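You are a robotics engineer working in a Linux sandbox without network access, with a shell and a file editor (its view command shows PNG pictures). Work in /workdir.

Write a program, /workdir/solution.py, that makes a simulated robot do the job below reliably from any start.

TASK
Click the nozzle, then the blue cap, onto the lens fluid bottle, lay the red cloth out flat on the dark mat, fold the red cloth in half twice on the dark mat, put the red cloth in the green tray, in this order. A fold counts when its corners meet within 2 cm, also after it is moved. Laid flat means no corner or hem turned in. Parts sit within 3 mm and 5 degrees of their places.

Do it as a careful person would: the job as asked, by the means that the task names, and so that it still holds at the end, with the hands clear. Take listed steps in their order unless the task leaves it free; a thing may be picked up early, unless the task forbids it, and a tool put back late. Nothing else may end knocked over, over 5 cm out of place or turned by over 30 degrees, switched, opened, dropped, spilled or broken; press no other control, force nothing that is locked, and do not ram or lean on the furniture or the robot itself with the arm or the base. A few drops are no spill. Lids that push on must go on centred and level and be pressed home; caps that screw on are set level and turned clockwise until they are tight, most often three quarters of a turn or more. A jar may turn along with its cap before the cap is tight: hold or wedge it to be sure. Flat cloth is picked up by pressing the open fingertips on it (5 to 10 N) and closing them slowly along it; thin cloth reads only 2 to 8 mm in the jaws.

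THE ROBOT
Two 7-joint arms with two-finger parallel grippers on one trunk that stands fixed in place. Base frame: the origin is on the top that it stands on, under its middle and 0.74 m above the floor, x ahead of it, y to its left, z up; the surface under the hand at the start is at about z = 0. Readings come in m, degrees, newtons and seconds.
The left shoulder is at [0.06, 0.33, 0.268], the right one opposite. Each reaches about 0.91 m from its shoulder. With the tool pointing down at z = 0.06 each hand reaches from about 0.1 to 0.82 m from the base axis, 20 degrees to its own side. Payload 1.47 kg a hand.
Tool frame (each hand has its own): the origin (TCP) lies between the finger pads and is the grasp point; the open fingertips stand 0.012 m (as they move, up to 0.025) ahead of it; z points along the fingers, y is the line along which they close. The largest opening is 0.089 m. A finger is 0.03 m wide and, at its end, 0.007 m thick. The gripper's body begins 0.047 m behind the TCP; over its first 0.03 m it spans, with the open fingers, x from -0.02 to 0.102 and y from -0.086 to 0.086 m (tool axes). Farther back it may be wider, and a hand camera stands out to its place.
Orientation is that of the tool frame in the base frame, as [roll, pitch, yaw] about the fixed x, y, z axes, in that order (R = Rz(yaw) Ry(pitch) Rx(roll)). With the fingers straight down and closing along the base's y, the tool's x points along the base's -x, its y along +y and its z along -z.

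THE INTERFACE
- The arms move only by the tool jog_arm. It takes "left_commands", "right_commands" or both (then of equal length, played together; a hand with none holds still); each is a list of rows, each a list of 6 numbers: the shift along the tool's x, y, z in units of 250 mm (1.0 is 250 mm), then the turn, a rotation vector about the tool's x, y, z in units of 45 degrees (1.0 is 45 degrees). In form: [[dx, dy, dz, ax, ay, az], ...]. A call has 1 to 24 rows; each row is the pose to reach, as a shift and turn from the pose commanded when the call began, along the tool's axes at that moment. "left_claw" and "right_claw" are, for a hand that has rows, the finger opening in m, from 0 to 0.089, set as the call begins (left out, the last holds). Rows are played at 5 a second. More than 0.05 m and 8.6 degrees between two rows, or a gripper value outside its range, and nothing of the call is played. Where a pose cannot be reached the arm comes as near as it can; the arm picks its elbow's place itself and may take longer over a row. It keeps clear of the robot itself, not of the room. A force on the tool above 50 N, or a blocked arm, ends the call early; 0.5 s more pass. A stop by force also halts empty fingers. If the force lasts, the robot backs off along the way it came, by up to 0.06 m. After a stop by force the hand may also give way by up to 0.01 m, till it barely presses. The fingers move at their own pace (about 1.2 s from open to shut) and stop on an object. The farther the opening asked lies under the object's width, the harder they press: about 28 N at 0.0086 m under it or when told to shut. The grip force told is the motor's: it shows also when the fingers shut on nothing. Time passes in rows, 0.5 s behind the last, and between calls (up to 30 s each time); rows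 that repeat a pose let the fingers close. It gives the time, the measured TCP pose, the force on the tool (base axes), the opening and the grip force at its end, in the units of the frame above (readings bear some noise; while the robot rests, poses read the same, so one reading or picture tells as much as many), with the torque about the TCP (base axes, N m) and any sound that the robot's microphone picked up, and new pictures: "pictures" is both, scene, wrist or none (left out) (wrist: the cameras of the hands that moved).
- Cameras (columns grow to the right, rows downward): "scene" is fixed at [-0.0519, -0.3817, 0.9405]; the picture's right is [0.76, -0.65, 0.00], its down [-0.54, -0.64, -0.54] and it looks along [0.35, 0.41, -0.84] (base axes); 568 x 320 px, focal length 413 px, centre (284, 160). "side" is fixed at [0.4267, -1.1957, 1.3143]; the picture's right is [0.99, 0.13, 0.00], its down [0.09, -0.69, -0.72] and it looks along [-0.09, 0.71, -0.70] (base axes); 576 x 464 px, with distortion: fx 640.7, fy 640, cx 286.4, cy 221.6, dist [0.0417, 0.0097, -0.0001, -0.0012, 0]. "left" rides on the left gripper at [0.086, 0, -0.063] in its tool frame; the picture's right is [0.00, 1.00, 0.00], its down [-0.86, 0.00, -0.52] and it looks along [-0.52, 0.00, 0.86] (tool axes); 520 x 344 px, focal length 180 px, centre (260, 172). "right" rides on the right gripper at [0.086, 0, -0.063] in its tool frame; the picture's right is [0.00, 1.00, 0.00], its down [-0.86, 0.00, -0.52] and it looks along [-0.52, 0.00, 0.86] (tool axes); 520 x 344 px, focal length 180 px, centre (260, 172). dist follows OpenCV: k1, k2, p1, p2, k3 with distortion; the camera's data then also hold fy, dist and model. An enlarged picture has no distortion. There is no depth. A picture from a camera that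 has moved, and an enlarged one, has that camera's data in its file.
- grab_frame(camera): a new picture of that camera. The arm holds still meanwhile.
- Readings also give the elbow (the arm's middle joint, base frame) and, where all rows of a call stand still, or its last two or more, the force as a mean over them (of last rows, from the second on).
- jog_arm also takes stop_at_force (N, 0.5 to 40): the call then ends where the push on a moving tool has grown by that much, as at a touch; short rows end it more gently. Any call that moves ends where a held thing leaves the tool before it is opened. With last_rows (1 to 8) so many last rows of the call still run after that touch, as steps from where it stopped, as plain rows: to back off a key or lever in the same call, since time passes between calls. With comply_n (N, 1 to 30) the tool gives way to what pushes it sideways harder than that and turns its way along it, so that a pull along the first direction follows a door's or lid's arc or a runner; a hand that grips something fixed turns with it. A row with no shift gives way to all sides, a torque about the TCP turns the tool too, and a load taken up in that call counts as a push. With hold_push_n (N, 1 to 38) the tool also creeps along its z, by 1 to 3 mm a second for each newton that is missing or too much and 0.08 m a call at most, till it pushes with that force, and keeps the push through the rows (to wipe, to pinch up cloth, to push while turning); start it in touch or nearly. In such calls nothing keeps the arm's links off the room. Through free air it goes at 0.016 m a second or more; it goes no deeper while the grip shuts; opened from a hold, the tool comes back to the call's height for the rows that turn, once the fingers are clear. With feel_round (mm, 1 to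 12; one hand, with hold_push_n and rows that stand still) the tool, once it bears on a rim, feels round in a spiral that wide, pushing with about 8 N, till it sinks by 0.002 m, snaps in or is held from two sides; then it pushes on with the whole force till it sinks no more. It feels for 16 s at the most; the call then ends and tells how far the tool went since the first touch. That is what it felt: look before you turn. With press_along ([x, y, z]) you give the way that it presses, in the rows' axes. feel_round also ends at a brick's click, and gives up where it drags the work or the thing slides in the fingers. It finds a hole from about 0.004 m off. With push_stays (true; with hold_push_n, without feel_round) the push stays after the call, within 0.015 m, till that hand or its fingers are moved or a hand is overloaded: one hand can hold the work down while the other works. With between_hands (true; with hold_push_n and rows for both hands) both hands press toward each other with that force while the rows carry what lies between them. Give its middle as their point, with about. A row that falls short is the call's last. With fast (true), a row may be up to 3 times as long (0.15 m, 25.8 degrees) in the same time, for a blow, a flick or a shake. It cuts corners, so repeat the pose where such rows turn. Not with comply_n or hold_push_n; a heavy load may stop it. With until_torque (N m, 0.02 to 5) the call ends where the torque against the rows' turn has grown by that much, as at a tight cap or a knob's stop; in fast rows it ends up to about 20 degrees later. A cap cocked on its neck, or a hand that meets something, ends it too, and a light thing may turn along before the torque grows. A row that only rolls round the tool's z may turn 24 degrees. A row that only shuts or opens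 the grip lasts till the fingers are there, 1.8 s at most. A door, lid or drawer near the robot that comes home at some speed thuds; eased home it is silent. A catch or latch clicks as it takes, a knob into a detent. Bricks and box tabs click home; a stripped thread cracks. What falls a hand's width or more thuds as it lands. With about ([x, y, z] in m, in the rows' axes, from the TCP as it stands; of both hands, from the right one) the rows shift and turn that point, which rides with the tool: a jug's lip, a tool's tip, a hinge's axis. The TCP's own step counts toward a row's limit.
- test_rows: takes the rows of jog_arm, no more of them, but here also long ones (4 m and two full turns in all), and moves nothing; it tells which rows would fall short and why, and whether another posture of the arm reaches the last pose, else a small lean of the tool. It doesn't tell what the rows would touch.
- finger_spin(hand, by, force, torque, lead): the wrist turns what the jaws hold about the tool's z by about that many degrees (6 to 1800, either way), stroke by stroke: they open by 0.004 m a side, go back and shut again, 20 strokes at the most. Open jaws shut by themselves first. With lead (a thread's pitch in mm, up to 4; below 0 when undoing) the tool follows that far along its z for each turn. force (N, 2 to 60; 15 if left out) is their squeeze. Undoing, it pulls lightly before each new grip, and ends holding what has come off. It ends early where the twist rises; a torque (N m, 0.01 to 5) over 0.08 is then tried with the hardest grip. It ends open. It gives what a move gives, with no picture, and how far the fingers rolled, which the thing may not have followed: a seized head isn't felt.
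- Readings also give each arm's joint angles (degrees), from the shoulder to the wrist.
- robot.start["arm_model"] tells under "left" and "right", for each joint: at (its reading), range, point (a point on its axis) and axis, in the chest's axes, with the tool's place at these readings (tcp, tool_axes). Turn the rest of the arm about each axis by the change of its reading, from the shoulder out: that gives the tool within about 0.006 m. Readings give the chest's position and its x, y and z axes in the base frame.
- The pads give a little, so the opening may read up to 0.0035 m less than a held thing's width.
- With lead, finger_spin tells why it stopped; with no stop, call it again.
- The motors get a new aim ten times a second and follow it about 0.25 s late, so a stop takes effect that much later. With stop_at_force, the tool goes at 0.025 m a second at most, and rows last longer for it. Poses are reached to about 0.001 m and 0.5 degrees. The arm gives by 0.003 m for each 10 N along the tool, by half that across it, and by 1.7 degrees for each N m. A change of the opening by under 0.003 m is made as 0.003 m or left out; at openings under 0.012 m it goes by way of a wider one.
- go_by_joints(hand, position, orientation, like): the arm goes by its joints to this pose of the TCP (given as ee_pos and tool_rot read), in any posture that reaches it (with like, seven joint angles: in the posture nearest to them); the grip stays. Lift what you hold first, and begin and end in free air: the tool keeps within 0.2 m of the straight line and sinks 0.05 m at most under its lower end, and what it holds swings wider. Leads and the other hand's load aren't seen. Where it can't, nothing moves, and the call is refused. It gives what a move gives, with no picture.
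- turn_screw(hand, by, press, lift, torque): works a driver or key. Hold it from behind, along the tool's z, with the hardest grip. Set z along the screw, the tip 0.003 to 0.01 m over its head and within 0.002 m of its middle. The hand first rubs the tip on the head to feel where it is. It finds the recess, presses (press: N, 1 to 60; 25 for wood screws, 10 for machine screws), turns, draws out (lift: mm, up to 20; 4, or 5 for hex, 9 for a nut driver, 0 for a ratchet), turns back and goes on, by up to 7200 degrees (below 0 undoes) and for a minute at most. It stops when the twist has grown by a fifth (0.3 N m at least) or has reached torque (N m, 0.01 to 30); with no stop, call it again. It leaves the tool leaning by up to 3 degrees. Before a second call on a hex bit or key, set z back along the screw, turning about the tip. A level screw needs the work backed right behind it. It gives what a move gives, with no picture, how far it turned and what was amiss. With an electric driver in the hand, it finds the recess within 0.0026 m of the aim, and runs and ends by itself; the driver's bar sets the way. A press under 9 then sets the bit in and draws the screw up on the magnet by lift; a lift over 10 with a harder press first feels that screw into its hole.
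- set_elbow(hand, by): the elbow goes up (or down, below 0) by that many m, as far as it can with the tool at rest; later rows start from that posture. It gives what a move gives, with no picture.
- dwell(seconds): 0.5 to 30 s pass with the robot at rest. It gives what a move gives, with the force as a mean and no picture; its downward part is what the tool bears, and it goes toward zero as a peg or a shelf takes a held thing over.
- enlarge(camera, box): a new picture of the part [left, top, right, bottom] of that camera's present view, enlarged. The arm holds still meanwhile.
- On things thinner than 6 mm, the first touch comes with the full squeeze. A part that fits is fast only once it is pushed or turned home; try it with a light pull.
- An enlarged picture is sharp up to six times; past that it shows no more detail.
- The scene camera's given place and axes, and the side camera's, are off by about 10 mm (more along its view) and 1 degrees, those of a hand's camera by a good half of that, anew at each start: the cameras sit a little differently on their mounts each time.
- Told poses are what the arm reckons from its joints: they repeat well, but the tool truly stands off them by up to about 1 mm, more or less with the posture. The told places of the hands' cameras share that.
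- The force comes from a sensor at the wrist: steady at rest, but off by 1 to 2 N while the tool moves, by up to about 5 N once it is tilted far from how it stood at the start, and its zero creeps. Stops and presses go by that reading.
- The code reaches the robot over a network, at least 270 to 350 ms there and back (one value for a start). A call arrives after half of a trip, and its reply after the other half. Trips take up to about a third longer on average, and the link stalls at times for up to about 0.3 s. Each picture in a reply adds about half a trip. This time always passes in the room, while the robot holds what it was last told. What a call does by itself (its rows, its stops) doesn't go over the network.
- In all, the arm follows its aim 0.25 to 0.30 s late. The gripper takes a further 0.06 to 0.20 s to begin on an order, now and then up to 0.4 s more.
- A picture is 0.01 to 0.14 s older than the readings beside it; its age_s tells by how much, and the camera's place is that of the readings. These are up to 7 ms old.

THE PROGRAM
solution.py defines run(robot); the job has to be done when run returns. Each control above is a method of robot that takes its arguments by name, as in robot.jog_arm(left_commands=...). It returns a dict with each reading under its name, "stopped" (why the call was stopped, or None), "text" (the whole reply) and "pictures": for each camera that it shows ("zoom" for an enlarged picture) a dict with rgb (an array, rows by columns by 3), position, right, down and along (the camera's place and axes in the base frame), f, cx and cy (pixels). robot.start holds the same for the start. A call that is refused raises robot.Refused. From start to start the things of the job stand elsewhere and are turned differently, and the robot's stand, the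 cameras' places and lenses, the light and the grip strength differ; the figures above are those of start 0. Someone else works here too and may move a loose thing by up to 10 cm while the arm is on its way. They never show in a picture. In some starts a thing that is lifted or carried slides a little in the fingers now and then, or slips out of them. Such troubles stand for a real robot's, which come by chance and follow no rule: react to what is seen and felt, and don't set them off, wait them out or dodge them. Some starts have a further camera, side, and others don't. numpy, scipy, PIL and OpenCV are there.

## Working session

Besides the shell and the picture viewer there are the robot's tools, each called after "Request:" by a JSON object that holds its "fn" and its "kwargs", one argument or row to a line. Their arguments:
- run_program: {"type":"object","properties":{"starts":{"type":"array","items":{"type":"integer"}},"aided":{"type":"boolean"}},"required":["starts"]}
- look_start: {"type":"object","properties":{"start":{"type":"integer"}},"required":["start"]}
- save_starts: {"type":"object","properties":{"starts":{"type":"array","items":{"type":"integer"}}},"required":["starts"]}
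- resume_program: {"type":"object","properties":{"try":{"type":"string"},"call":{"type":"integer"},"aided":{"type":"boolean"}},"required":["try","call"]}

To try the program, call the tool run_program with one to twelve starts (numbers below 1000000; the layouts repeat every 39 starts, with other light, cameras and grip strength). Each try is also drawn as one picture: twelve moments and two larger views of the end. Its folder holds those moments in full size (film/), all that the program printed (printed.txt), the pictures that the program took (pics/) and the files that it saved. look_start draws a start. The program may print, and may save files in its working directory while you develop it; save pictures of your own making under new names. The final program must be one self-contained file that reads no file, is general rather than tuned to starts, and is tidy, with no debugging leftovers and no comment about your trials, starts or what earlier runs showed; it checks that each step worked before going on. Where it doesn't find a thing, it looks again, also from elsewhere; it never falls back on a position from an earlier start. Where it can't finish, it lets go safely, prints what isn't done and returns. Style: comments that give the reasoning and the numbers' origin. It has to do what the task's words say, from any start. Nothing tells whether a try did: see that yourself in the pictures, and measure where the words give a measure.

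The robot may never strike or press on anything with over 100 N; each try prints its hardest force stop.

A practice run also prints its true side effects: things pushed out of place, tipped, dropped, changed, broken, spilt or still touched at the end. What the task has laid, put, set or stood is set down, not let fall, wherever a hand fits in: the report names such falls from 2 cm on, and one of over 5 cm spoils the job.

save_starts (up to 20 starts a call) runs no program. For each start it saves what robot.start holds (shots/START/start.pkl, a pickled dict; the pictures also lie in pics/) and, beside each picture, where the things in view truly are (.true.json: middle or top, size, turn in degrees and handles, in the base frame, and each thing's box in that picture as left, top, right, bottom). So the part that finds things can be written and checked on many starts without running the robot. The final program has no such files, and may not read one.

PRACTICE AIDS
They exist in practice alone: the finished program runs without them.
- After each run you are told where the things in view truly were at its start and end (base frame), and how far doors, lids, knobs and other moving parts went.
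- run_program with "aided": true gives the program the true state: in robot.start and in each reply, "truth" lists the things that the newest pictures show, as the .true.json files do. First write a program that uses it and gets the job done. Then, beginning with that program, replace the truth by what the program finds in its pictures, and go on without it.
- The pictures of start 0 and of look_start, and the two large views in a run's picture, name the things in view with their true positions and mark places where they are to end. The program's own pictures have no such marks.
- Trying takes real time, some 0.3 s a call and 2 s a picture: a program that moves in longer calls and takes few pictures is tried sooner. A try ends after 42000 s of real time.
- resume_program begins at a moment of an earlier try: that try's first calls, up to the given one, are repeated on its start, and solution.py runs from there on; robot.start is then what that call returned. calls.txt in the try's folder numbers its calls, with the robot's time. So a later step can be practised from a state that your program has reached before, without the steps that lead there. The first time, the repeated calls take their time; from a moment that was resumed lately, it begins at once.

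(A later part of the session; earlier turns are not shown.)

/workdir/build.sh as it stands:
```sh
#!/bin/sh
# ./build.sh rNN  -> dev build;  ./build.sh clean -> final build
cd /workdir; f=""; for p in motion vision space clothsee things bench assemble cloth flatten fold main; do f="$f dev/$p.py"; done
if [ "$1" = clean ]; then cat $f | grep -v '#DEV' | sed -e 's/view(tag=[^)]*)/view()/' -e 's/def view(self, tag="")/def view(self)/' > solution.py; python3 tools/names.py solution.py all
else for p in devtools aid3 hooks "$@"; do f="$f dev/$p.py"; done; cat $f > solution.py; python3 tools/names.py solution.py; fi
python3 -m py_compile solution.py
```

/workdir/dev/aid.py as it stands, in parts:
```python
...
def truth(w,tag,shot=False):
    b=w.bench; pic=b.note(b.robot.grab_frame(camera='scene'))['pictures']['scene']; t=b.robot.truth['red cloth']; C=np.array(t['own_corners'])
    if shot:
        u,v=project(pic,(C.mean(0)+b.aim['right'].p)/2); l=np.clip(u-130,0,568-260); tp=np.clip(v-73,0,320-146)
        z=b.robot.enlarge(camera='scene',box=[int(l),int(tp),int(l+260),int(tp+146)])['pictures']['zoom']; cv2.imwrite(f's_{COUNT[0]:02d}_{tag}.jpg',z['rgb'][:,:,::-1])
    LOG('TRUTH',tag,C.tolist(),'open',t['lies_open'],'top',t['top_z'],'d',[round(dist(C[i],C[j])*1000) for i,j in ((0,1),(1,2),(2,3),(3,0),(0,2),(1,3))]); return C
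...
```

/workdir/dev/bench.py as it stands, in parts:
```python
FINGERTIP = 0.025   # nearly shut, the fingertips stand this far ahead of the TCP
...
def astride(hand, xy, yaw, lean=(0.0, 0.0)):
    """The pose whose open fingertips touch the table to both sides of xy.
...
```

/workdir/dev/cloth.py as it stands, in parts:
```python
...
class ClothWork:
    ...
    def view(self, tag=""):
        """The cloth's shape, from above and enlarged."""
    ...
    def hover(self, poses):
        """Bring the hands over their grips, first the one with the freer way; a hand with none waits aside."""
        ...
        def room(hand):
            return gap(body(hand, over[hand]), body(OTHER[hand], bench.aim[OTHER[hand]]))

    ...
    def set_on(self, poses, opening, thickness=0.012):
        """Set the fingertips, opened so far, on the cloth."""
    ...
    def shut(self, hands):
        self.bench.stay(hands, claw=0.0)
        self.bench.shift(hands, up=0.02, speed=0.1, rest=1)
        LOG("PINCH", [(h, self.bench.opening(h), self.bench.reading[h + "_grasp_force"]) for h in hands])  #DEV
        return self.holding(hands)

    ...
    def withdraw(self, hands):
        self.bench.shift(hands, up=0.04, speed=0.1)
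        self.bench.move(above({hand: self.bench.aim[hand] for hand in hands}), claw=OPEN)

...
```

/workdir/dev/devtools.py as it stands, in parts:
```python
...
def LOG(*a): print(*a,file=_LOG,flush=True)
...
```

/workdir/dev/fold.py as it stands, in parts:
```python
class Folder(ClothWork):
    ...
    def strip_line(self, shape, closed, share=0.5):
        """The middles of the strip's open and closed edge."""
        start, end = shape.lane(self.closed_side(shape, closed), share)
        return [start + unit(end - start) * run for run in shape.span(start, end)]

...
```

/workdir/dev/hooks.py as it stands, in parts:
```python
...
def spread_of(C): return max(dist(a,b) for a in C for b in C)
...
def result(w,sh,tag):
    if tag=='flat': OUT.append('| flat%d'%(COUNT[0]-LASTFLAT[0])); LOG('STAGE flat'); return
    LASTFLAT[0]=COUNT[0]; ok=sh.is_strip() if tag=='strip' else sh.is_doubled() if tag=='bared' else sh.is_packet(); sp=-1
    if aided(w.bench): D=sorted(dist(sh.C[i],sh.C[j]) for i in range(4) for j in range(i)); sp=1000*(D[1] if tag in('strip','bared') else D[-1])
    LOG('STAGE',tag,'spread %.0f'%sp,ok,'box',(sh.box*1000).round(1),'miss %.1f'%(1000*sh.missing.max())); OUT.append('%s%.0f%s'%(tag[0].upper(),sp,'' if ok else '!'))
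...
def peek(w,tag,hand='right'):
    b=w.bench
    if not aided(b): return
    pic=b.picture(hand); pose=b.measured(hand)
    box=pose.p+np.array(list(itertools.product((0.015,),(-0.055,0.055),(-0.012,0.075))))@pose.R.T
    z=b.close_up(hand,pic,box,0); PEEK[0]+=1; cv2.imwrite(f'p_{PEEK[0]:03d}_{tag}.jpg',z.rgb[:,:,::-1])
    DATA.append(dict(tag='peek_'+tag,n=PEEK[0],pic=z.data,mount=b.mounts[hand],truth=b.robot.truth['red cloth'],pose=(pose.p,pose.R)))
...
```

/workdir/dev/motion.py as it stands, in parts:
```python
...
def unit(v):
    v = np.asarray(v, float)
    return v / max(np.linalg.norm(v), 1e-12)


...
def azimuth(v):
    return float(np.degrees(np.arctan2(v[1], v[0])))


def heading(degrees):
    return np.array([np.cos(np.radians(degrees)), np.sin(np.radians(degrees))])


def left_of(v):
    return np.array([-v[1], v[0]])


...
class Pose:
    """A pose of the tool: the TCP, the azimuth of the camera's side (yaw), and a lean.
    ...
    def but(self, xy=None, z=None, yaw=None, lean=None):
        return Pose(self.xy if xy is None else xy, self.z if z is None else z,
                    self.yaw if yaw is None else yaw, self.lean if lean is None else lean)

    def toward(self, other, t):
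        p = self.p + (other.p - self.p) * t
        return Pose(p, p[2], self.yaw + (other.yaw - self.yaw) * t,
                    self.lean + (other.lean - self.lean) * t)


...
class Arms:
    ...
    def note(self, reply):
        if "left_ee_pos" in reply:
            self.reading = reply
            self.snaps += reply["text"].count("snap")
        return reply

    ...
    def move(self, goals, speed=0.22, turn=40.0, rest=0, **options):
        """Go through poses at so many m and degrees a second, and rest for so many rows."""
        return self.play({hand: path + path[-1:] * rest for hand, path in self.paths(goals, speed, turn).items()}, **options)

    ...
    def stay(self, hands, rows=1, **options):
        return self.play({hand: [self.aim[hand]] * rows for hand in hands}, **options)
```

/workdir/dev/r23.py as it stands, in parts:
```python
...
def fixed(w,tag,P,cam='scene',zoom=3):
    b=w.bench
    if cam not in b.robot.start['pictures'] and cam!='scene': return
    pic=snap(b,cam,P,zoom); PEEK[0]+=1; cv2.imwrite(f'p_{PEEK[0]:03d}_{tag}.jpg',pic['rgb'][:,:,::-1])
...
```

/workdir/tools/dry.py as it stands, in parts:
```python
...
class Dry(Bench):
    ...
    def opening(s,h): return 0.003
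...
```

```bash
cd /workdir; cat dev/main.py dev/hooks.py
```

```text
def cloth_into_tray(bench, done):
    """Lay the cloth flat, fold it and stow it. A fold that comes out askew is opened and made anew."""
    flattener, folder, folded = Flattener(bench), Folder(bench), None
    for _ in range(10):
        del done[2:]
        shape = flattener.lay_flat(folded)
        done.append(STEPS[2])
        result(folder, shape, "flat")  #DEV
        try:
            packet = folder.fold_twice(shape)
            if packet is not None and again(bench): packet = None  #DEV
            if packet is not None:
                done.append(STEPS[3])
                if folder.stow(*packet):
                    return done.append(STEPS[4])
        except Setback as setback:
            print("Trying again:", setback)
        folded = folder.folded
    raise Failed("the cloth's corners would not meet")


def clear_hands(bench):
    """Set down whatever a hand still holds, and take both hands up and aside."""
    for hand in HANDS:
        try:
            if 0.0006 < bench.opening(hand) < 0.03:
                bench.touch(hand, bench.aim[hand])
                bench.stay([hand], 2, claw=0.045)
            bench.rise([hand], max(CLEAR, bench.aim[hand].z))
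        except bench.robot.Refused as refusal:
            print(f"The {hand} hand can't rise: {refusal}")
    for hand in HANDS:
        bench.park(hand)


STEPS = ("click the nozzle onto the bottle", "click the blue cap on", "lay the cloth out flat",
         "fold the cloth twice", "put the cloth in the tray")


def run(robot):
    robot = Spy(robot)  #DEV
    bench, done = Bench(robot), []
    try:
        bench.survey()
        assembler = Assembler(bench)
        for part, step in zip((NOZZLE, CAP), STEPS):
            if skip_assembly(bench): done.append(step); continue  #DEV
            assembler.fit(part)
            check(assembler, "DONE")  #DEV
            done.append(step)
        # The search for the cloth begins on the right hand's side of the table.
        bench.room.things["cloth"] = bench.room.mat.middle + (-0.1, -0.45)
        cloth_into_tray(bench, done)
    except (Failed, robot.Refused) as problem:
        print(f"Stopped: {problem}. Not done: {'; '.join(STEPS[len(done):])}.")
    except Exception: LOG("EXC", traceback.format_exc()); print("BUG")  #DEV
    clear_hands(bench)
    finish(bench)  #DEV
# dev hooks (work with and without truth)
class Var:
    def __init__(s): s.rng=np.random.default_rng(0); s.now={}; s.k={}
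    def pick(s,name,opts):
        v=opts[int(s.rng.integers(len(opts)))]; s.now[name]=v; LOG('PICK',name,v); return v
    def turn(s,name,opts):
        k=s.k[name]=s.k.get(name,s.seed)+1; s.now[name]=opts[k%len(opts)]; LOG('PICK',name,s.now[name]); OUT.append('<%s>'%'ABCDEFGH'[k%len(opts)]); return s.now[name]
V=Var(); DATA=[]; COUNT=[0]; OUT=[]; ORDER=[None,0,None]; PEEK=[0]; LASTFLAT=[0]
def spread_of(C): return max(dist(a,b) for a in C for b in C)
def aided(b): return 'red cloth' in b.robot.truth
def skip_assembly(b):
    V.seed=SEEDS.get(variant(b.robot),variant(b.robot)); V.rng=np.random.default_rng(variant(b.robot)); LOG('VARIANT',variant(b.robot))
    if ASSEMBLE or not aided(b): return False
    b.room.things['bottle']=np.array(b.robot.truth['lens fluid bottle']['centre'][:2]); return True
def again(b): return aided(b) and b.reading['time']<AGAIN_UNTIL
def finish(b): pickle.dump(DATA,open('data.pkl','wb')); print(*OUT,'t%.0f'%b.reading['time'])
def result(w,sh,tag):
    if tag=='flat': OUT.append('| flat%d'%(COUNT[0]-LASTFLAT[0])); LOG('STAGE flat'); return
    LASTFLAT[0]=COUNT[0]; ok=sh.is_strip() if tag=='strip' else sh.is_doubled() if tag=='bared' else sh.is_packet(); sp=-1
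    if aided(w.bench): D=sorted(dist(sh.C[i],sh.C[j]) for i in range(4) for j in range(i)); sp=1000*(D[1] if tag in('strip','bared') else D[-1])
    LOG('STAGE',tag,'spread %.0f'%sp,ok,'box',(sh.box*1000).round(1),'miss %.1f'%(1000*sh.missing.max())); OUT.append('%s%.0f%s'%(tag[0].upper(),sp,'' if ok else '!'))
def label(w,sh,pic,hand,tag):
    b=w.bench; COUNT[0]+=1; t=b.robot.truth.get('red cloth') or dict(own_corners=np.zeros((4,3)),lies_open=0,top_z=0); C=np.array(t['own_corners'])
    for tip in sh.tips:
        d=np.linalg.norm(C[:,:2]-tip.xy,axis=1); tip.k=int(np.argmin(d)) if d.min()<0.011 else None
    LOG('LOOK',COUNT[0],tag,'call',b.robot.n,'t',b.reading['time'],'area %.3f'%(sh.area/SIDE**2),'open',t['lies_open'],'top',t['top_z'],'sides',(sh.sides*1000).round(),'miss',(sh.missing*1000).round(),'d',[round(dist(C[i],C[j])*1000) for i,j in ((0,1),(1,2),(2,3),(3,0),(0,2),(1,3))],[(tp.k,round(tp.angle)) for tp in sh.tips],'hems',(sh.hems*1000).round())
    DATA.append(dict(tag=tag,n=COUNT[0],pic=pic.data,mount=b.mounts[hand],truth=t,mid=sh.middle))
    im=np.ascontiguousarray(np.clip(sh.plan.rgb,0,255).astype(np.uint8)[::-1,:,::-1]); w=V; w.im=im; w.plan=sh.plan; w.name=f'v_{COUNT[0]:02d}{tag}.jpg'; sh.C=C
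    for q in C: x,y=sh.plan.cell(q[:2]).astype(int); cv2.circle(im,(x,len(im)-1-y),3,(0,255,255),-1)
    cv2.putText(im,'%.2f'%(t['lies_open'] or sh.area/.296**2),(420,40),0,1.1,(255,255,255),2); cv2.imwrite(w.name,im)
    if tag=='flat' and b.reading['time']>UNTIL: raise Failed('time')
def mark(w,pts,note=''):
    w=V
    for p in pts: x,y=w.plan.cell(p).astype(int); cv2.circle(w.im,(x,len(w.im)-1-y),8,(255,255,0),2)
    cv2.putText(w.im,note,(10,505),0,1.1,(255,255,255),2); cv2.imwrite(w.name,w.im)
def sort_corners(w,sh,poses):
    if not aided(w.bench): return
    u=heading(bearing(poses)); e=-left_of(u); C=sh.C[:,:2]-midpoint(poses)
    if width(poses)>0.2: ORDER[0]=ORDER[2]=sorted(range(4),key=lambda k:(C[k]@u<0,C[k]@e<0)); ORDER[1]=1   # frontL backL frontR backR
    else: bottom=(ORDER[2][0],ORDER[2][2]); ORDER[0]=sorted(range(4),key=lambda k:(C[k]@e<0,(k not in bottom)==(C[k]@e>0))); ORDER[1]=2
    LOG('OFF before',ORDER[1],'e',(C[ORDER[0]]@e*1000).round().astype(int).tolist(),'u',(C[ORDER[0]]@u*1000).round().astype(int).tolist())
def offsets(w,tag,way):
    b=w.bench
    if not aided(b): return
    b.note(b.robot.grab_frame(camera='scene')); t=b.robot.truth['red cloth']; C=np.array(t['own_corners'])[ORDER[0]]; P=C[:,:2]-(b.aim['right'].xy if tag[0]=='c' else midpoint(b.aim))
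    sp=spread_of(C) if ORDER[1]==2 else max(dist(C[0],C[1]),dist(C[2],C[3]))
    LOG('OFF',tag,ORDER[1],'e',(P@way*1000).round().astype(int).tolist(),'u',(P@left_of(way)*1000).round().astype(int).tolist(),'z',(C[:,2]*1000).round().astype(int).tolist(),'top',t['top_z'],'spread',round(sp*1000))
def peek(w,tag,hand='right'):
    b=w.bench
    if not aided(b): return
    pic=b.picture(hand); pose=b.measured(hand)
    box=pose.p+np.array(list(itertools.product((0.015,),(-0.055,0.055),(-0.012,0.075))))@pose.R.T
    z=b.close_up(hand,pic,box,0); PEEK[0]+=1; cv2.imwrite(f'p_{PEEK[0]:03d}_{tag}.jpg',z.rgb[:,:,::-1])
    DATA.append(dict(tag='peek_'+tag,n=PEEK[0],pic=z.data,mount=b.mounts[hand],truth=b.robot.truth['red cloth'],pose=(pose.p,pose.R)))
SEEDS={}; ASSEMBLE=False; AGAIN_UNTIL=0; UNTIL=1e9
```

```bash
cd /workdir && cat dev/bench.py dev/motion.py
```

```text
FINGERTIP = 0.025   # nearly shut, the fingertips stand this far ahead of the TCP
CLEAR = 0.20        # at this height the fingers pass over everything on the table
NEAR = 0.42         # this near its shoulder a hand can swing and turn clear of the wall
# Views of the table before the robot (hand, place and height of the camera, yaw), each wrist turned three ways.
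SURVEY = (("right", (0.36, 0.0), 0.36, -80), ("right", (0.26, -0.03), 0.40, 10), ("right", (0.28, 0.03), 0.42, 100),
          ("left", (0.38, 0.18), 0.45, 0), ("left", (0.36, 0.12), 0.36, -100), ("left", (0.38, 0.25), 0.40, 90))


def drawn_in(hand, pose):
    return pose.but(xy=SHOULDER[hand][:2] + NEAR * heading(arm_azimuth(hand, pose.xy)), z=min(pose.z, 0.35), lean=(0, 0))


def by_fingertips(hand, xy, yaw, lean=(0.0, 0.0)):
    """The pose whose shut fingertips touch the table at xy."""
    pose = within_reach(hand, Pose(xy, FINGERTIP, wrist_yaw(hand, xy, yaw), lean))
    return pose.but(xy=pose.xy - FINGERTIP * pose.R[:2, 2])


def astride(hand, xy, yaw, lean=(0.0, 0.0)):
    """The pose whose open fingertips touch the table to both sides of xy.

    For reach it may only lean along the gap between them, or one finger would stay in the air. It
    then stands on the fingers' rear corners, 15 mm from their middle, so it goes forward for that.
    """
    yaw = wrist_yaw(hand, xy, yaw)
    for more in sorted(range(-39, 40, 3), key=abs):
        pose = Pose(xy + heading(yaw) * np.clip(more / 600, -0.01, 0.01), FINGERTIP, yaw, lean + heading(yaw) * more)
        pose = pose.but(xy=pose.xy - FINGERTIP * pose.R[:2, 2])
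        if 0.148 < stretch(hand, pose) < 0.635:
            return pose
    return Pose(xy, FINGERTIP, yaw, lean)


class Bench(Arms):
    """The arms with their cameras, and what they have found out about the table."""

    def __init__(self, robot):
        super().__init__(robot)
        self.room = Room()
        self.mounts = {hand: np.zeros(6) for hand in HANDS}
        # Where a hand waits: high, on its own side, out of the other hand's way and view.
        self.parking = {"left": Pose((0.26, 0.48), 0.28, 10), "right": Pose((0.33, -0.27), 0.30, 0)}

    def go(self, hand, pose):
        """Take an empty hand to a pose high over the table, with its fingers open. True if it got there."""
        if self.aim[hand].z < CLEAR - 0.01 or self.opening(hand) < OPEN - 0.005:
            self.move({hand: self.aim[hand].but(z=max(CLEAR, self.aim[hand].z))}, claw=OPEN)
        stops = [pose]
        if self.room.mat is not None and self.arc_room(hand, self.aim[hand], pose) < 0.02:
            stops = [drawn_in(hand, end) for end in (self.aim[hand], pose) if arm_radius(hand, end.xy) > NEAR + 0.01] + stops
        for stop in stops:
            try:
                if not self.swing(hand, stop):
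                    return False
            except self.robot.Refused:
                if self.room.mat is None or self.room.before_wall(body(hand, within_reach(hand, stop))) > 0:
                    self.move({hand: within_reach(hand, stop)}, rest=1, stop_at_force=15)
        return dist(self.aim[hand].p, pose.p) < 0.015

    def arc_room(self, hand, a, b):
        """Going by its joints, a hand swings round its shoulder; how far from the wall does it stay at the least?"""
        radius = max(arm_radius(hand, a.xy), arm_radius(hand, b.xy))
        bearings = np.linspace(arm_azimuth(hand, a.xy), arm_azimuth(hand, b.xy), 9)
        poses = [a.toward(b, t).but(xy=SHOULDER[hand][:2] + radius * heading(bearing))
                 for t, bearing in zip(np.linspace(0, 1, 9), bearings)]
        return min(self.room.before_wall(body(hand, pose)[:9]) for pose in poses)

    def park(self, hand):
        if dist(self.aim[hand].p, self.parking[hand].p) > 0.01:
            self.go(hand, self.parking[hand])

    def picture(self, hand):
        """A new picture. The camera's told place strays from the told tool by a millimetre, so it is worked out anew."""
        data = self.note(self.robot.grab_frame(camera=hand))["pictures"][hand]
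        pose = self.measured(hand)
        return Picture({**data, "position": pose.p + pose.R @ CAMERA_IN_TOOL}, self.mounts[hand])

    def close_up(self, hand, picture, points, border=8):
        """An enlarged picture of the part of the present view that holds these points."""
        pixels = picture.project(points)
        low = np.maximum(pixels.min(axis=0) - border, 0)
        high = np.minimum(pixels.max(axis=0) + border, picture.rgb.shape[1::-1])
        box = [int(edge) for edge in (*low, *high)]
        data = self.robot.enlarge(camera=hand, box=box)["pictures"]["zoom"]
        return Picture({**data, "position": picture.data["position"]}, self.mounts[hand])

    def look(self, hand, xy, height, yaw):
        if self.room.mat is not None:
            # The walls behind the mat and to its left leave no room to look from farther out.
            xy = np.minimum(xy, self.room.mat.middle + (0.17, 0.25))
        # Nor can the arm fold up so far as to look down close by its shoulder.
        xy = xy + heading(arm_azimuth(hand, xy)) * max(0.2 - arm_radius(hand, xy), 0)
        self.park(OTHER[hand])
        self.go(hand, camera_over(hand, xy, height, yaw))
        return self.picture(hand)

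    def survey(self):
        """Find the mat and the tray, and calibrate both hand cameras on the mat's edges."""
        self.park("left")
        views = []
        for aside in (0.0, -0.06, 0.06):
            for hand, (x, y), height, yaw in SURVEY:
                views.append((hand, self.look(hand, (x, y + aside), height, yaw).data))
            mat = find_mat([Picture(data) for _, data in views])
            if mat is not None:
                mounts, mat, error = calibrate(views, mat)
                LOG("CALIB", error, mat.middle, mat.size, mounts)  #DEV
                if error < 0.6 and dist(mat.size, MAT_SIZE) < 0.015:
                    self.mounts, self.room.mat = mounts, mat
                    self.parking["left"] = Pose((0.26, max(0.48, mat.middle[1] + 0.36)), 0.28, 10)
                    return self.find_tray()
        raise Failed("the dark mat is nowhere in sight")

    def find_tray(self):
        """Look for the tray beside the mat, and measure it from straight above."""
        mat = self.room.mat
        around = mat.middle + (0.1, -0.35) if self.room.tray is None else self.room.tray.middle
        for turn in (0, 0, -30, 30, 0):
            tray = spot_tray(self.look("right", around, 0.42, turn), mat)
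            if tray is None:
                around = around + (-0.06, turn / 200)
            elif dist(tray.middle, around) < 0.07 and np.abs(tray.size - TRAY_SIZE).max() < 0.012:
                self.room.tray = Rectangle(tray.middle, tray.yaw, (TRAY_SIZE, TRAY_SIZE))
                LOG("TRAY", tray.middle, tray.yaw, tray.size, tr(self, "green tray"))  #DEV
                return
            else:
                around = np.minimum(tray.middle, mat.middle + 0.2)
        # With the cloth over its rim the tray can't be measured, and its last place stands.
        if self.room.tray is None:
            raise Failed("the green tray is nowhere in sight")

    def touch(self, hand, pose, thickness=0.012):
        """Lower the hand at this place until the fingertips meet what lies there, no thicker than told."""
        # The force reading wavers while the tool moves, so a stop in mid-air is no touch.
        for _ in range(3):
            self.move({hand: pose.but(z=FINGERTIP - 0.02)}, speed=0.025, stop_at_force=3)
            if self.aim[hand].z < FINGERTIP + thickness:
                return True
        return False

    def shift(self, hands, by=(0.0, 0.0), up=0.0, **options):
        return self.move({hand: self.aim[hand].but(xy=self.aim[hand].xy + by, z=self.aim[hand].z + up)
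                          for hand in hands}, **options)

    def rise(self, hands, z=CLEAR, **options):
        return self.move({hand: within_reach(hand, self.aim[hand].but(z=z)) for hand in hands}, **options)
import collections
import itertools
import re

import cv2
import numpy as np
from scipy import ndimage, optimize
from scipy.spatial.transform import Rotation

HANDS = ("left", "right")
OTHER = {"left": "right", "right": "left"}
SHOULDER = {"left": np.array([0.06, 0.33, 0.268]), "right": np.array([0.06, -0.33, 0.268])}
ROW_TIME = 0.2      # rows are played at 5 a second
MAX_ROWS = 24       # rows in one call
OPEN = 0.089        # largest opening of the jaws


class Failed(Exception):
    """A step did not work; the message says which."""


class Setback(Exception):
    """A move on the cloth went amiss; the hands are free again, and it can be tried anew."""


def unit(v):
    v = np.asarray(v, float)
    return v / max(np.linalg.norm(v), 1e-12)


def dist(a, b):
    return float(np.linalg.norm(np.subtract(a, b)))


def azimuth(v):
    return float(np.degrees(np.arctan2(v[1], v[0])))


def heading(degrees):
    return np.array([np.cos(np.radians(degrees)), np.sin(np.radians(degrees))])


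def left_of(v):
    return np.array([-v[1], v[0]])


def wrap(degrees, period=360.0):
    return (degrees + period / 2) % period - period / 2


class Pose:
    """A pose of the tool: the TCP, the azimuth of the camera's side (yaw), and a lean.

    The yaw is not wrapped, so it also says which way round the wrist has to turn. The lean is a
    level vector, in degrees, toward which the fingers point away from straight down.
    """

    def __init__(self, xy, z, yaw, lean=(0.0, 0.0)):
        self.p = np.array([xy[0], xy[1], z], float)
        self.yaw = float(yaw)
        self.lean = np.array(lean, float)

    @property
    def xy(self):
        return self.p[:2]

    @property
    def z(self):
        return self.p[2]

    @property
    def R(self):
        tip = Rotation.from_rotvec([self.lean[1], -self.lean[0], 0.0], degrees=True)
        return (tip * Rotation.from_euler("xyz", [180, 0, self.yaw], degrees=True)).as_matrix()

    @staticmethod
    def from_matrix(p, R, yaw_near):
        lean = unit(R[:2, 2]) * np.degrees(np.arccos(np.clip(-R[2, 2], -1, 1)))
        upright = Rotation.from_rotvec([-lean[1], lean[0], 0.0], degrees=True).as_matrix() @ R
        return Pose(p, p[2], yaw_near + wrap(azimuth(upright[:, 0]) - yaw_near), lean)

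    def but(self, xy=None, z=None, yaw=None, lean=None):
        return Pose(self.xy if xy is None else xy, self.z if z is None else z,
                    self.yaw if yaw is None else yaw, self.lean if lean is None else lean)

    def toward(self, other, t):
        p = self.p + (other.p - self.p) * t
        return Pose(p, p[2], self.yaw + (other.yaw - self.yaw) * t,
                    self.lean + (other.lean - self.lean) * t)


def arm_azimuth(hand, xy):
    return azimuth(np.asarray(xy)[:2] - SHOULDER[hand][:2])


def arm_radius(hand, xy):
    return dist(np.asarray(xy)[:2], SHOULDER[hand][:2])


def wrist_yaw(hand, xy, yaw, period=360.0):
    """The equal of this yaw that leaves the last joint nearest the middle of its range."""
    middle = arm_azimuth(hand, xy)
    return middle + wrap(yaw - middle, period)


def stretch(hand, pose):
    """Distance from shoulder to wrist centre (arm model: 0.247 m up the tool, 0.076 m inward)."""
    along = pose.R[:, 2]
    flange = pose.p - 0.247 * along - SHOULDER[hand]
    return float(np.linalg.norm(flange - 0.076 * unit(flange - along * (flange @ along))))


def within_reach(hand, pose):
    """The pose, leant outward or inward as far as the arm needs.

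    By the arm model the wrist can be 0.135 to 0.649 m from the shoulder; these limits leave some bend.
    """
    outward = heading(arm_azimuth(hand, pose.xy)) * (1 if stretch(hand, pose) > 0.4 else -1)
    for lean in range(0, 70, 2):
        leant = pose.but(lean=pose.lean + outward * lean)
        if 0.155 < stretch(hand, leant) < 0.62:
            break
    return leant


class Arms:
    """The robot's two arms, moved in base coordinates."""

    def __init__(self, robot):
        self.robot = robot
        self.reading = robot.start
        self.aim = {hand: self.measured(hand) for hand in HANDS}
        self.pushed = set()
        self.snaps = 0

    def note(self, reply):
        if "left_ee_pos" in reply:
            self.reading = reply
            self.snaps += reply["text"].count("snap")
        return reply

    def measured(self, hand):
        p = np.array(self.reading[hand + "_ee_pos"], float)
        R = Rotation.from_euler("xyz", self.reading[hand + "_tool_rot"], degrees=True).as_matrix()
        # The last joint tells which turn the wrist is on; the two arms are mirror images.
        joint = self.reading[hand + "_joint angles"][6]
        return Pose.from_matrix(p, R, arm_azimuth(hand, p) + (joint if hand == "left" else -joint))

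    def opening(self, hand):
        return self.reading[hand + "_grip_width"]

    def force(self, hand):
        return np.array(self.reading[hand + "_contact_force"], float)

    def rows(self, hand, poses):
        p, R = self.aim[hand].p, self.aim[hand].R
        return [[*map(float, R.T @ (pose.p - p) / 0.25),
                 *map(float, Rotation.from_matrix(R.T @ pose.R).as_rotvec(degrees=True) / 45)]
                for pose in poses]

    def play(self, paths, claw=None, **options):
        """Play equally long lists of poses, one a row. True if they were all reached."""
        first = 0
        while first < len(next(iter(paths.values()))):
            call = dict(options)
            for hand, path in paths.items():
                call[hand + "_commands"] = self.rows(hand, path[first:first + MAX_ROWS])
                if claw is not None and first == 0:
                    call[hand + "_claw"] = float(claw)
            reply = self.note(self.robot.jog_arm(**call))
            cut = bool(reply["stopped"]) or "out of reach" in reply["text"]
            for hand, path in paths.items():
                # A held push leaves the commanded pose deeper than the tool, by an untold amount;
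                # the two agree again once the tool has been moved into free air.
                last = path[first:first + MAX_ROWS][-1]
                if "hold_push_n" in options:
                    self.pushed.add(hand)
                    last = self.measured(hand)
                elif hand in self.pushed and last.z > self.aim[hand].z + 0.01:
                    self.pushed.remove(hand)
                    last = self.measured(hand)
                self.aim[hand] = self.measured(hand) if cut else last
            # The robot also tells of a lost thing when fingers merely come off one; the grips are checked afterwards.
            lost = re.search(r"row (\d+) [^:]*: the held thing left", reply["text"])
            if lost:
                rest = {hand: path[first + int(lost[1]) - 1:] for hand, path in paths.items()}
                lead = self.paths({hand: path[0] for hand, path in rest.items()}, 0.15, 30)
                return self.play({hand: lead[hand] + rest[hand][1:] for hand in paths}, **options)
            if cut:
                return False
            first += MAX_ROWS
        return True

    def paths(self, goals, speed, turn):
        """Rows that go through poses (a pose or a list for each hand) in straight lines, the hands in step."""
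        paths = {hand: [self.aim[hand]] for hand in goals}
        for leg in zip(*(goal if isinstance(goal, list) else [goal] for goal in goals.values())):
            starts = [path[-1] for path in paths.values()]
            seconds = max(max(dist(a.p, b.p) / speed, (abs(a.yaw - b.yaw) + dist(a.lean, b.lean)) / turn)
                          for a, b in zip(starts, leg))
            count = max(1, int(np.ceil(seconds / ROW_TIME)))
            for path, a, b in zip(paths.values(), starts, leg):
                path += [a.toward(b, step / count) for step in range(1, count + 1)]
        return {hand: path[1:] for hand, path in paths.items()}

    def move(self, goals, speed=0.22, turn=40.0, rest=0, **options):
        """Go through poses at so many m and degrees a second, and rest for so many rows."""
        return self.play({hand: path + path[-1:] * rest for hand, path in self.paths(goals, speed, turn).items()}, **options)

    def can_go(self, goals):
        """Whether the robot, by its own reckoning, could go through these poses from here."""
        reply = self.robot.test_rows(**{hand + "_commands": self.rows(hand, path) for hand, path in goals.items()})
        LOG("TEST", reply["text"][:230])  #DEV
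        return "would fall short" not in reply["text"]

    def swing(self, hand, pose):
        """Go through free air by the joints, to the posture with the elbow straight up.

        Left to themselves over many moves, the elbows wander outward until they meet a wall.
        """
        side = 1 if hand == "right" else -1
        bearing, radius = arm_azimuth(hand, pose.xy), arm_radius(hand, pose.xy)
        # Shoulder, elbow and wrist pitch need only be rough; these hold for a hand held high.
        like = [side * bearing, 170 * (radius - 0.47), 0, 195 - 190 * radius, 0, 75, side * (bearing - pose.yaw)]
        turn = Rotation.from_matrix(pose.R).as_euler("xyz", degrees=True)
        reply = self.note(self.robot.go_by_joints(hand=hand, position=pose.p.tolist(), orientation=turn.tolist(),
                                                  like=[float(angle) for angle in like]))
        self.aim[hand] = self.measured(hand)
        self.pushed.discard(hand)
        return not reply["stopped"]

    def stay(self, hands, rows=1, **options):
        return self.play({hand: [self.aim[hand]] * rows for hand in hands}, **options)
```

```bash
cd /workdir
cat > dev/r24.py <<'E'
BARE=()
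def scoop(fo,hand,edge,out,depth,op,push=5,lean=10,yaw=None):
    b=fo.bench
    pose=astride(hand,edge+out*(op/2-depth),azimuth(out)-90 if yaw is None else yaw,-out*lean); shut=pose.but(xy=pose.xy-out*(op-0.0055)/2)
    fo.hover({hand:pose}); fo.set_on({hand:pose},op,0.018); b.stay([hand],3,hold_push_n=push)
    for share in (0.33,0.67,1.0): b.move({hand:pose.toward(shut,share).but(z=b.aim[hand].z)},rest=1,hold_push_n=push,claw=op-share*(op-0.0055))
    return pose,fo.shut([hand])
def experiment(fo,closed,s):
    b=fo.bench; shape=fo.view(tag='strip'); hem,M=fo.strip_line(shape,closed); u=unit(M-hem); e=left_of(u); hand='left'
    C=shape.C[:,:2]-M; ORDER[0]=sorted(range(4),key=lambda k:(C[k]@e>0,shape.C[k,2])); ORDER[1]=2
    A=np.array([*M,0]); sgn=1
    def wh(tag):
        b.note(b.robot.grab_frame(camera='scene')); C=np.array(b.robot.truth['red cloth']['own_corners'])[ORDER[0]]; P=(C-A)*1000
        LOG('WH',tag,'e',(P[:,:2]@e).round().astype(int).tolist(),'u',(P[:,:2]@u).round().astype(int).tolist(),'z',P[:,2].round().astype(int).tolist(),'spread',round(1000*spread_of(C)))
    wh('start'); R=0.148-s['inset']
    for depth in s['depth']:
        pose,held=scoop(fo,hand,M+e*R,u,depth,depth+0.014,s.get('push',6),s.get('lean',0),azimuth(e)-180); LOG('WH grip',depth,b.opening(hand))
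        if held: break
        fo.withdraw([hand])
    else: return
    peek(fo,'grip',hand); y0=pose.yaw
    def at(phi,r,h): return Pose(M+heading(azimuth(e)+phi)*r,FINGERTIP+h,y0+phi)
    prev=0
    for phi,r,h in s['path']:
        steps=[at(*(np.array(last)+(np.array((phi,r,h))-last)*t)) for t in np.linspace(0,1,int(abs(phi-last[0])/10)+2)[1:]] if prev else [at(phi,r,h)]
        b.move({hand:steps},speed=0.08,rest=1); last=(phi,r,h); prev=1; wh('phi%d'%phi); fixed(fo,'phi%d'%phi,A-np.array([*u*0.07,0]),zoom=2.2)
    b.stay([hand],2,claw=0.022); a=b.aim[hand]; b.move({hand:[a.but(xy=a.xy+u*0.03,z=a.z+0.004),a.but(xy=a.xy+u*0.03,z=0.2)]},speed=0.08); wh('released')
    fo.room.things['cloth']=M-u*0.07-e*0.07; shape=fo.view(tag='packet'); result(fo,shape,'packet')
E
./build.sh r23 r24 res2
cat > queue.txt <<'E'
inset=0.017,depth=(0.028,0.036,0.045),path=((10,.125,.035),(45,.122,.045),(90,.122,.045),(120,.122,.045),(150,.122,.045),(170,.125,.035),(180,.128,.015))
inset=0.017,depth=(0.028,0.036,0.045),path=((10,.115,.06),(45,.095,.09),(90,.095,.09),(120,.095,.09),(150,.1,.08),(170,.12,.045),(180,.128,.015))
E
grep -h "OFF hung 1" runs/051_start*/log.txt | head -12
```

```text
OFF hung 1 e [6, 2, 0, 0] u [146, 152, -148, -146] z [37, 38, 32, 34] top 0.18 spread 7
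OFF hung 1 e [-6, -26, 7, 1] u [145, 137, -148, -147] z [33, 38, 35, 33] top 0.18 spread 22
OFF hung 1 e [10, -20, 2, -1] u [140, 140, -148, -143] z [34, 35, 32, 34] top 0.18 spread 31
OFF hung 1 e [0, -3, 10, -3] u [143, 147, -146, -146] z [34, 36, 30, 35] top 0.181 spread 14
OFF hung 1 e [8, 8, 0, -15] u [146, 146, -146, -141] z [36, 33, 32, 33] top 0.18 spread 16
OFF hung 1 e [-1, -2, 22, 3] u [139, 145, -147, -150] z [33, 33, 33, 35] top 0.179 spread 19
OFF hung 1 e [6, -7, 8, 11] u [148, 138, -143, -149] z [33, 36, 34, 39] top 0.18 spread 17
OFF hung 1 e [4, 1, 6, -1] u [150, 153, -143, -138] z [34, 38, 32, 35] top 0.179 spread 9
OFF hung 1 e [9, -18, 23, -5] u [147, 140, -143, -146] z [33, 36, 37, 36] top 0.179 spread 28
OFF hung 1 e [6, -4, 6, -21] u [145, 142, -147, -147] z [34, 35, 38, 36] top 0.18 spread 27
OFF hung 1 e [5, -43, 5, -7] u [147, 120, -143, -137] z [33, 56, 31, 33] top 0.178 spread 59
OFF hung 1 e [15, -11, 23, 6] u [151, 142, -138, -146] z [36, 32, 39, 31] top 0.179 spread 28
```

Request:
{"fn": "resume_program", "kwargs": {
  "try": "051_start10",
  "call": 119,
  "aided": true
}}

```text
start 10: the program ran to its end; ended at 295 s after 51 calls; force stops 0; side effects: none; picture: runs/055_start10/film.png
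truly, at the start (base frame, m): lens fluid bottle middle [0.244, -0.098, 0.037], turned -67.0 degrees; white dropper nozzle middle [0.056, -0.167, 0.014], turned -65.0 degrees; blue dropper cap middle [0.172, -0.03, 0.01], turned 47.0 degrees; red cloth middle [0.238, -0.243, 0.017], its own corners [[0.153, -0.178, 0.005], [0.189, -0.248, 0.001], [0.229, -0.37, 0.001], [0.372, -0.255, 0.001]], 31% lying open; dark mat top [0.355, 0.23, 0.0], turned 90.0 degrees; cloth tray top [0.526, -0.136, 0.004], turned -94.0 degrees; pegged wooden platter middle [0.255, -0.57, 0.019], turned -90.0 degrees; iron carousel foot middle [0.265, -0.825, 0.042], turned -90.0 degrees; red spindle knob middle [0.07, -0.665, 0.01], turned 90.0 degrees; grey lens cup middle [0.07, -0.755, 0.011], turned 90.0 degrees; brass collar middle [0.07, -0.585, 0.004], turned 90.0 degrees; green tray middle [0.526, -0.136, 0.011], turned -94.0 degrees; nylon glide ring middle [0.07, -0.495, 0.006], turned 90.0 degrees; yellow-taped lens middle [0.265, -0.99, 0.024], turned -70.0 degrees; blue-taped lens middle [0.165, -0.99, 0.029], turned -80.0 degrees
truly, at the end (base frame, m): lens fluid bottle middle [0.244, -0.098, 0.037], turned -67.0 degrees; white dropper nozzle middle [0.056, -0.167, 0.014], turned -65.0 degrees; blue dropper cap middle [0.172, -0.03, 0.01], turned 47.0 degrees; red cloth middle [0.43, 0.101, 0.005], its own corners [[0.408, 0.001, 0.001], [0.429, 0.033, 0.028], [0.455, 0.004, 0.001], [0.402, 0.006, 0.004]], 28% lying open; dark mat top [0.355, 0.23, 0.0], turned 90.0 degrees; cloth tray top [0.526, -0.136, 0.004], turned -94.0 degrees; green tray middle [0.526, -0.136, 0.011], turned -94.0 degrees; pegged wooden platter middle [0.255, -0.57, 0.019], turned -90.0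 degrees
inset=0.017,depth=(0.028,0.036,0.045),path=((10,.125,.035),(45,.122,.045),(90,.122,.045),(120,.122,.045),(150,.122,.045),(170,.125,.035),(180,.128,.015))
P53! t293
```

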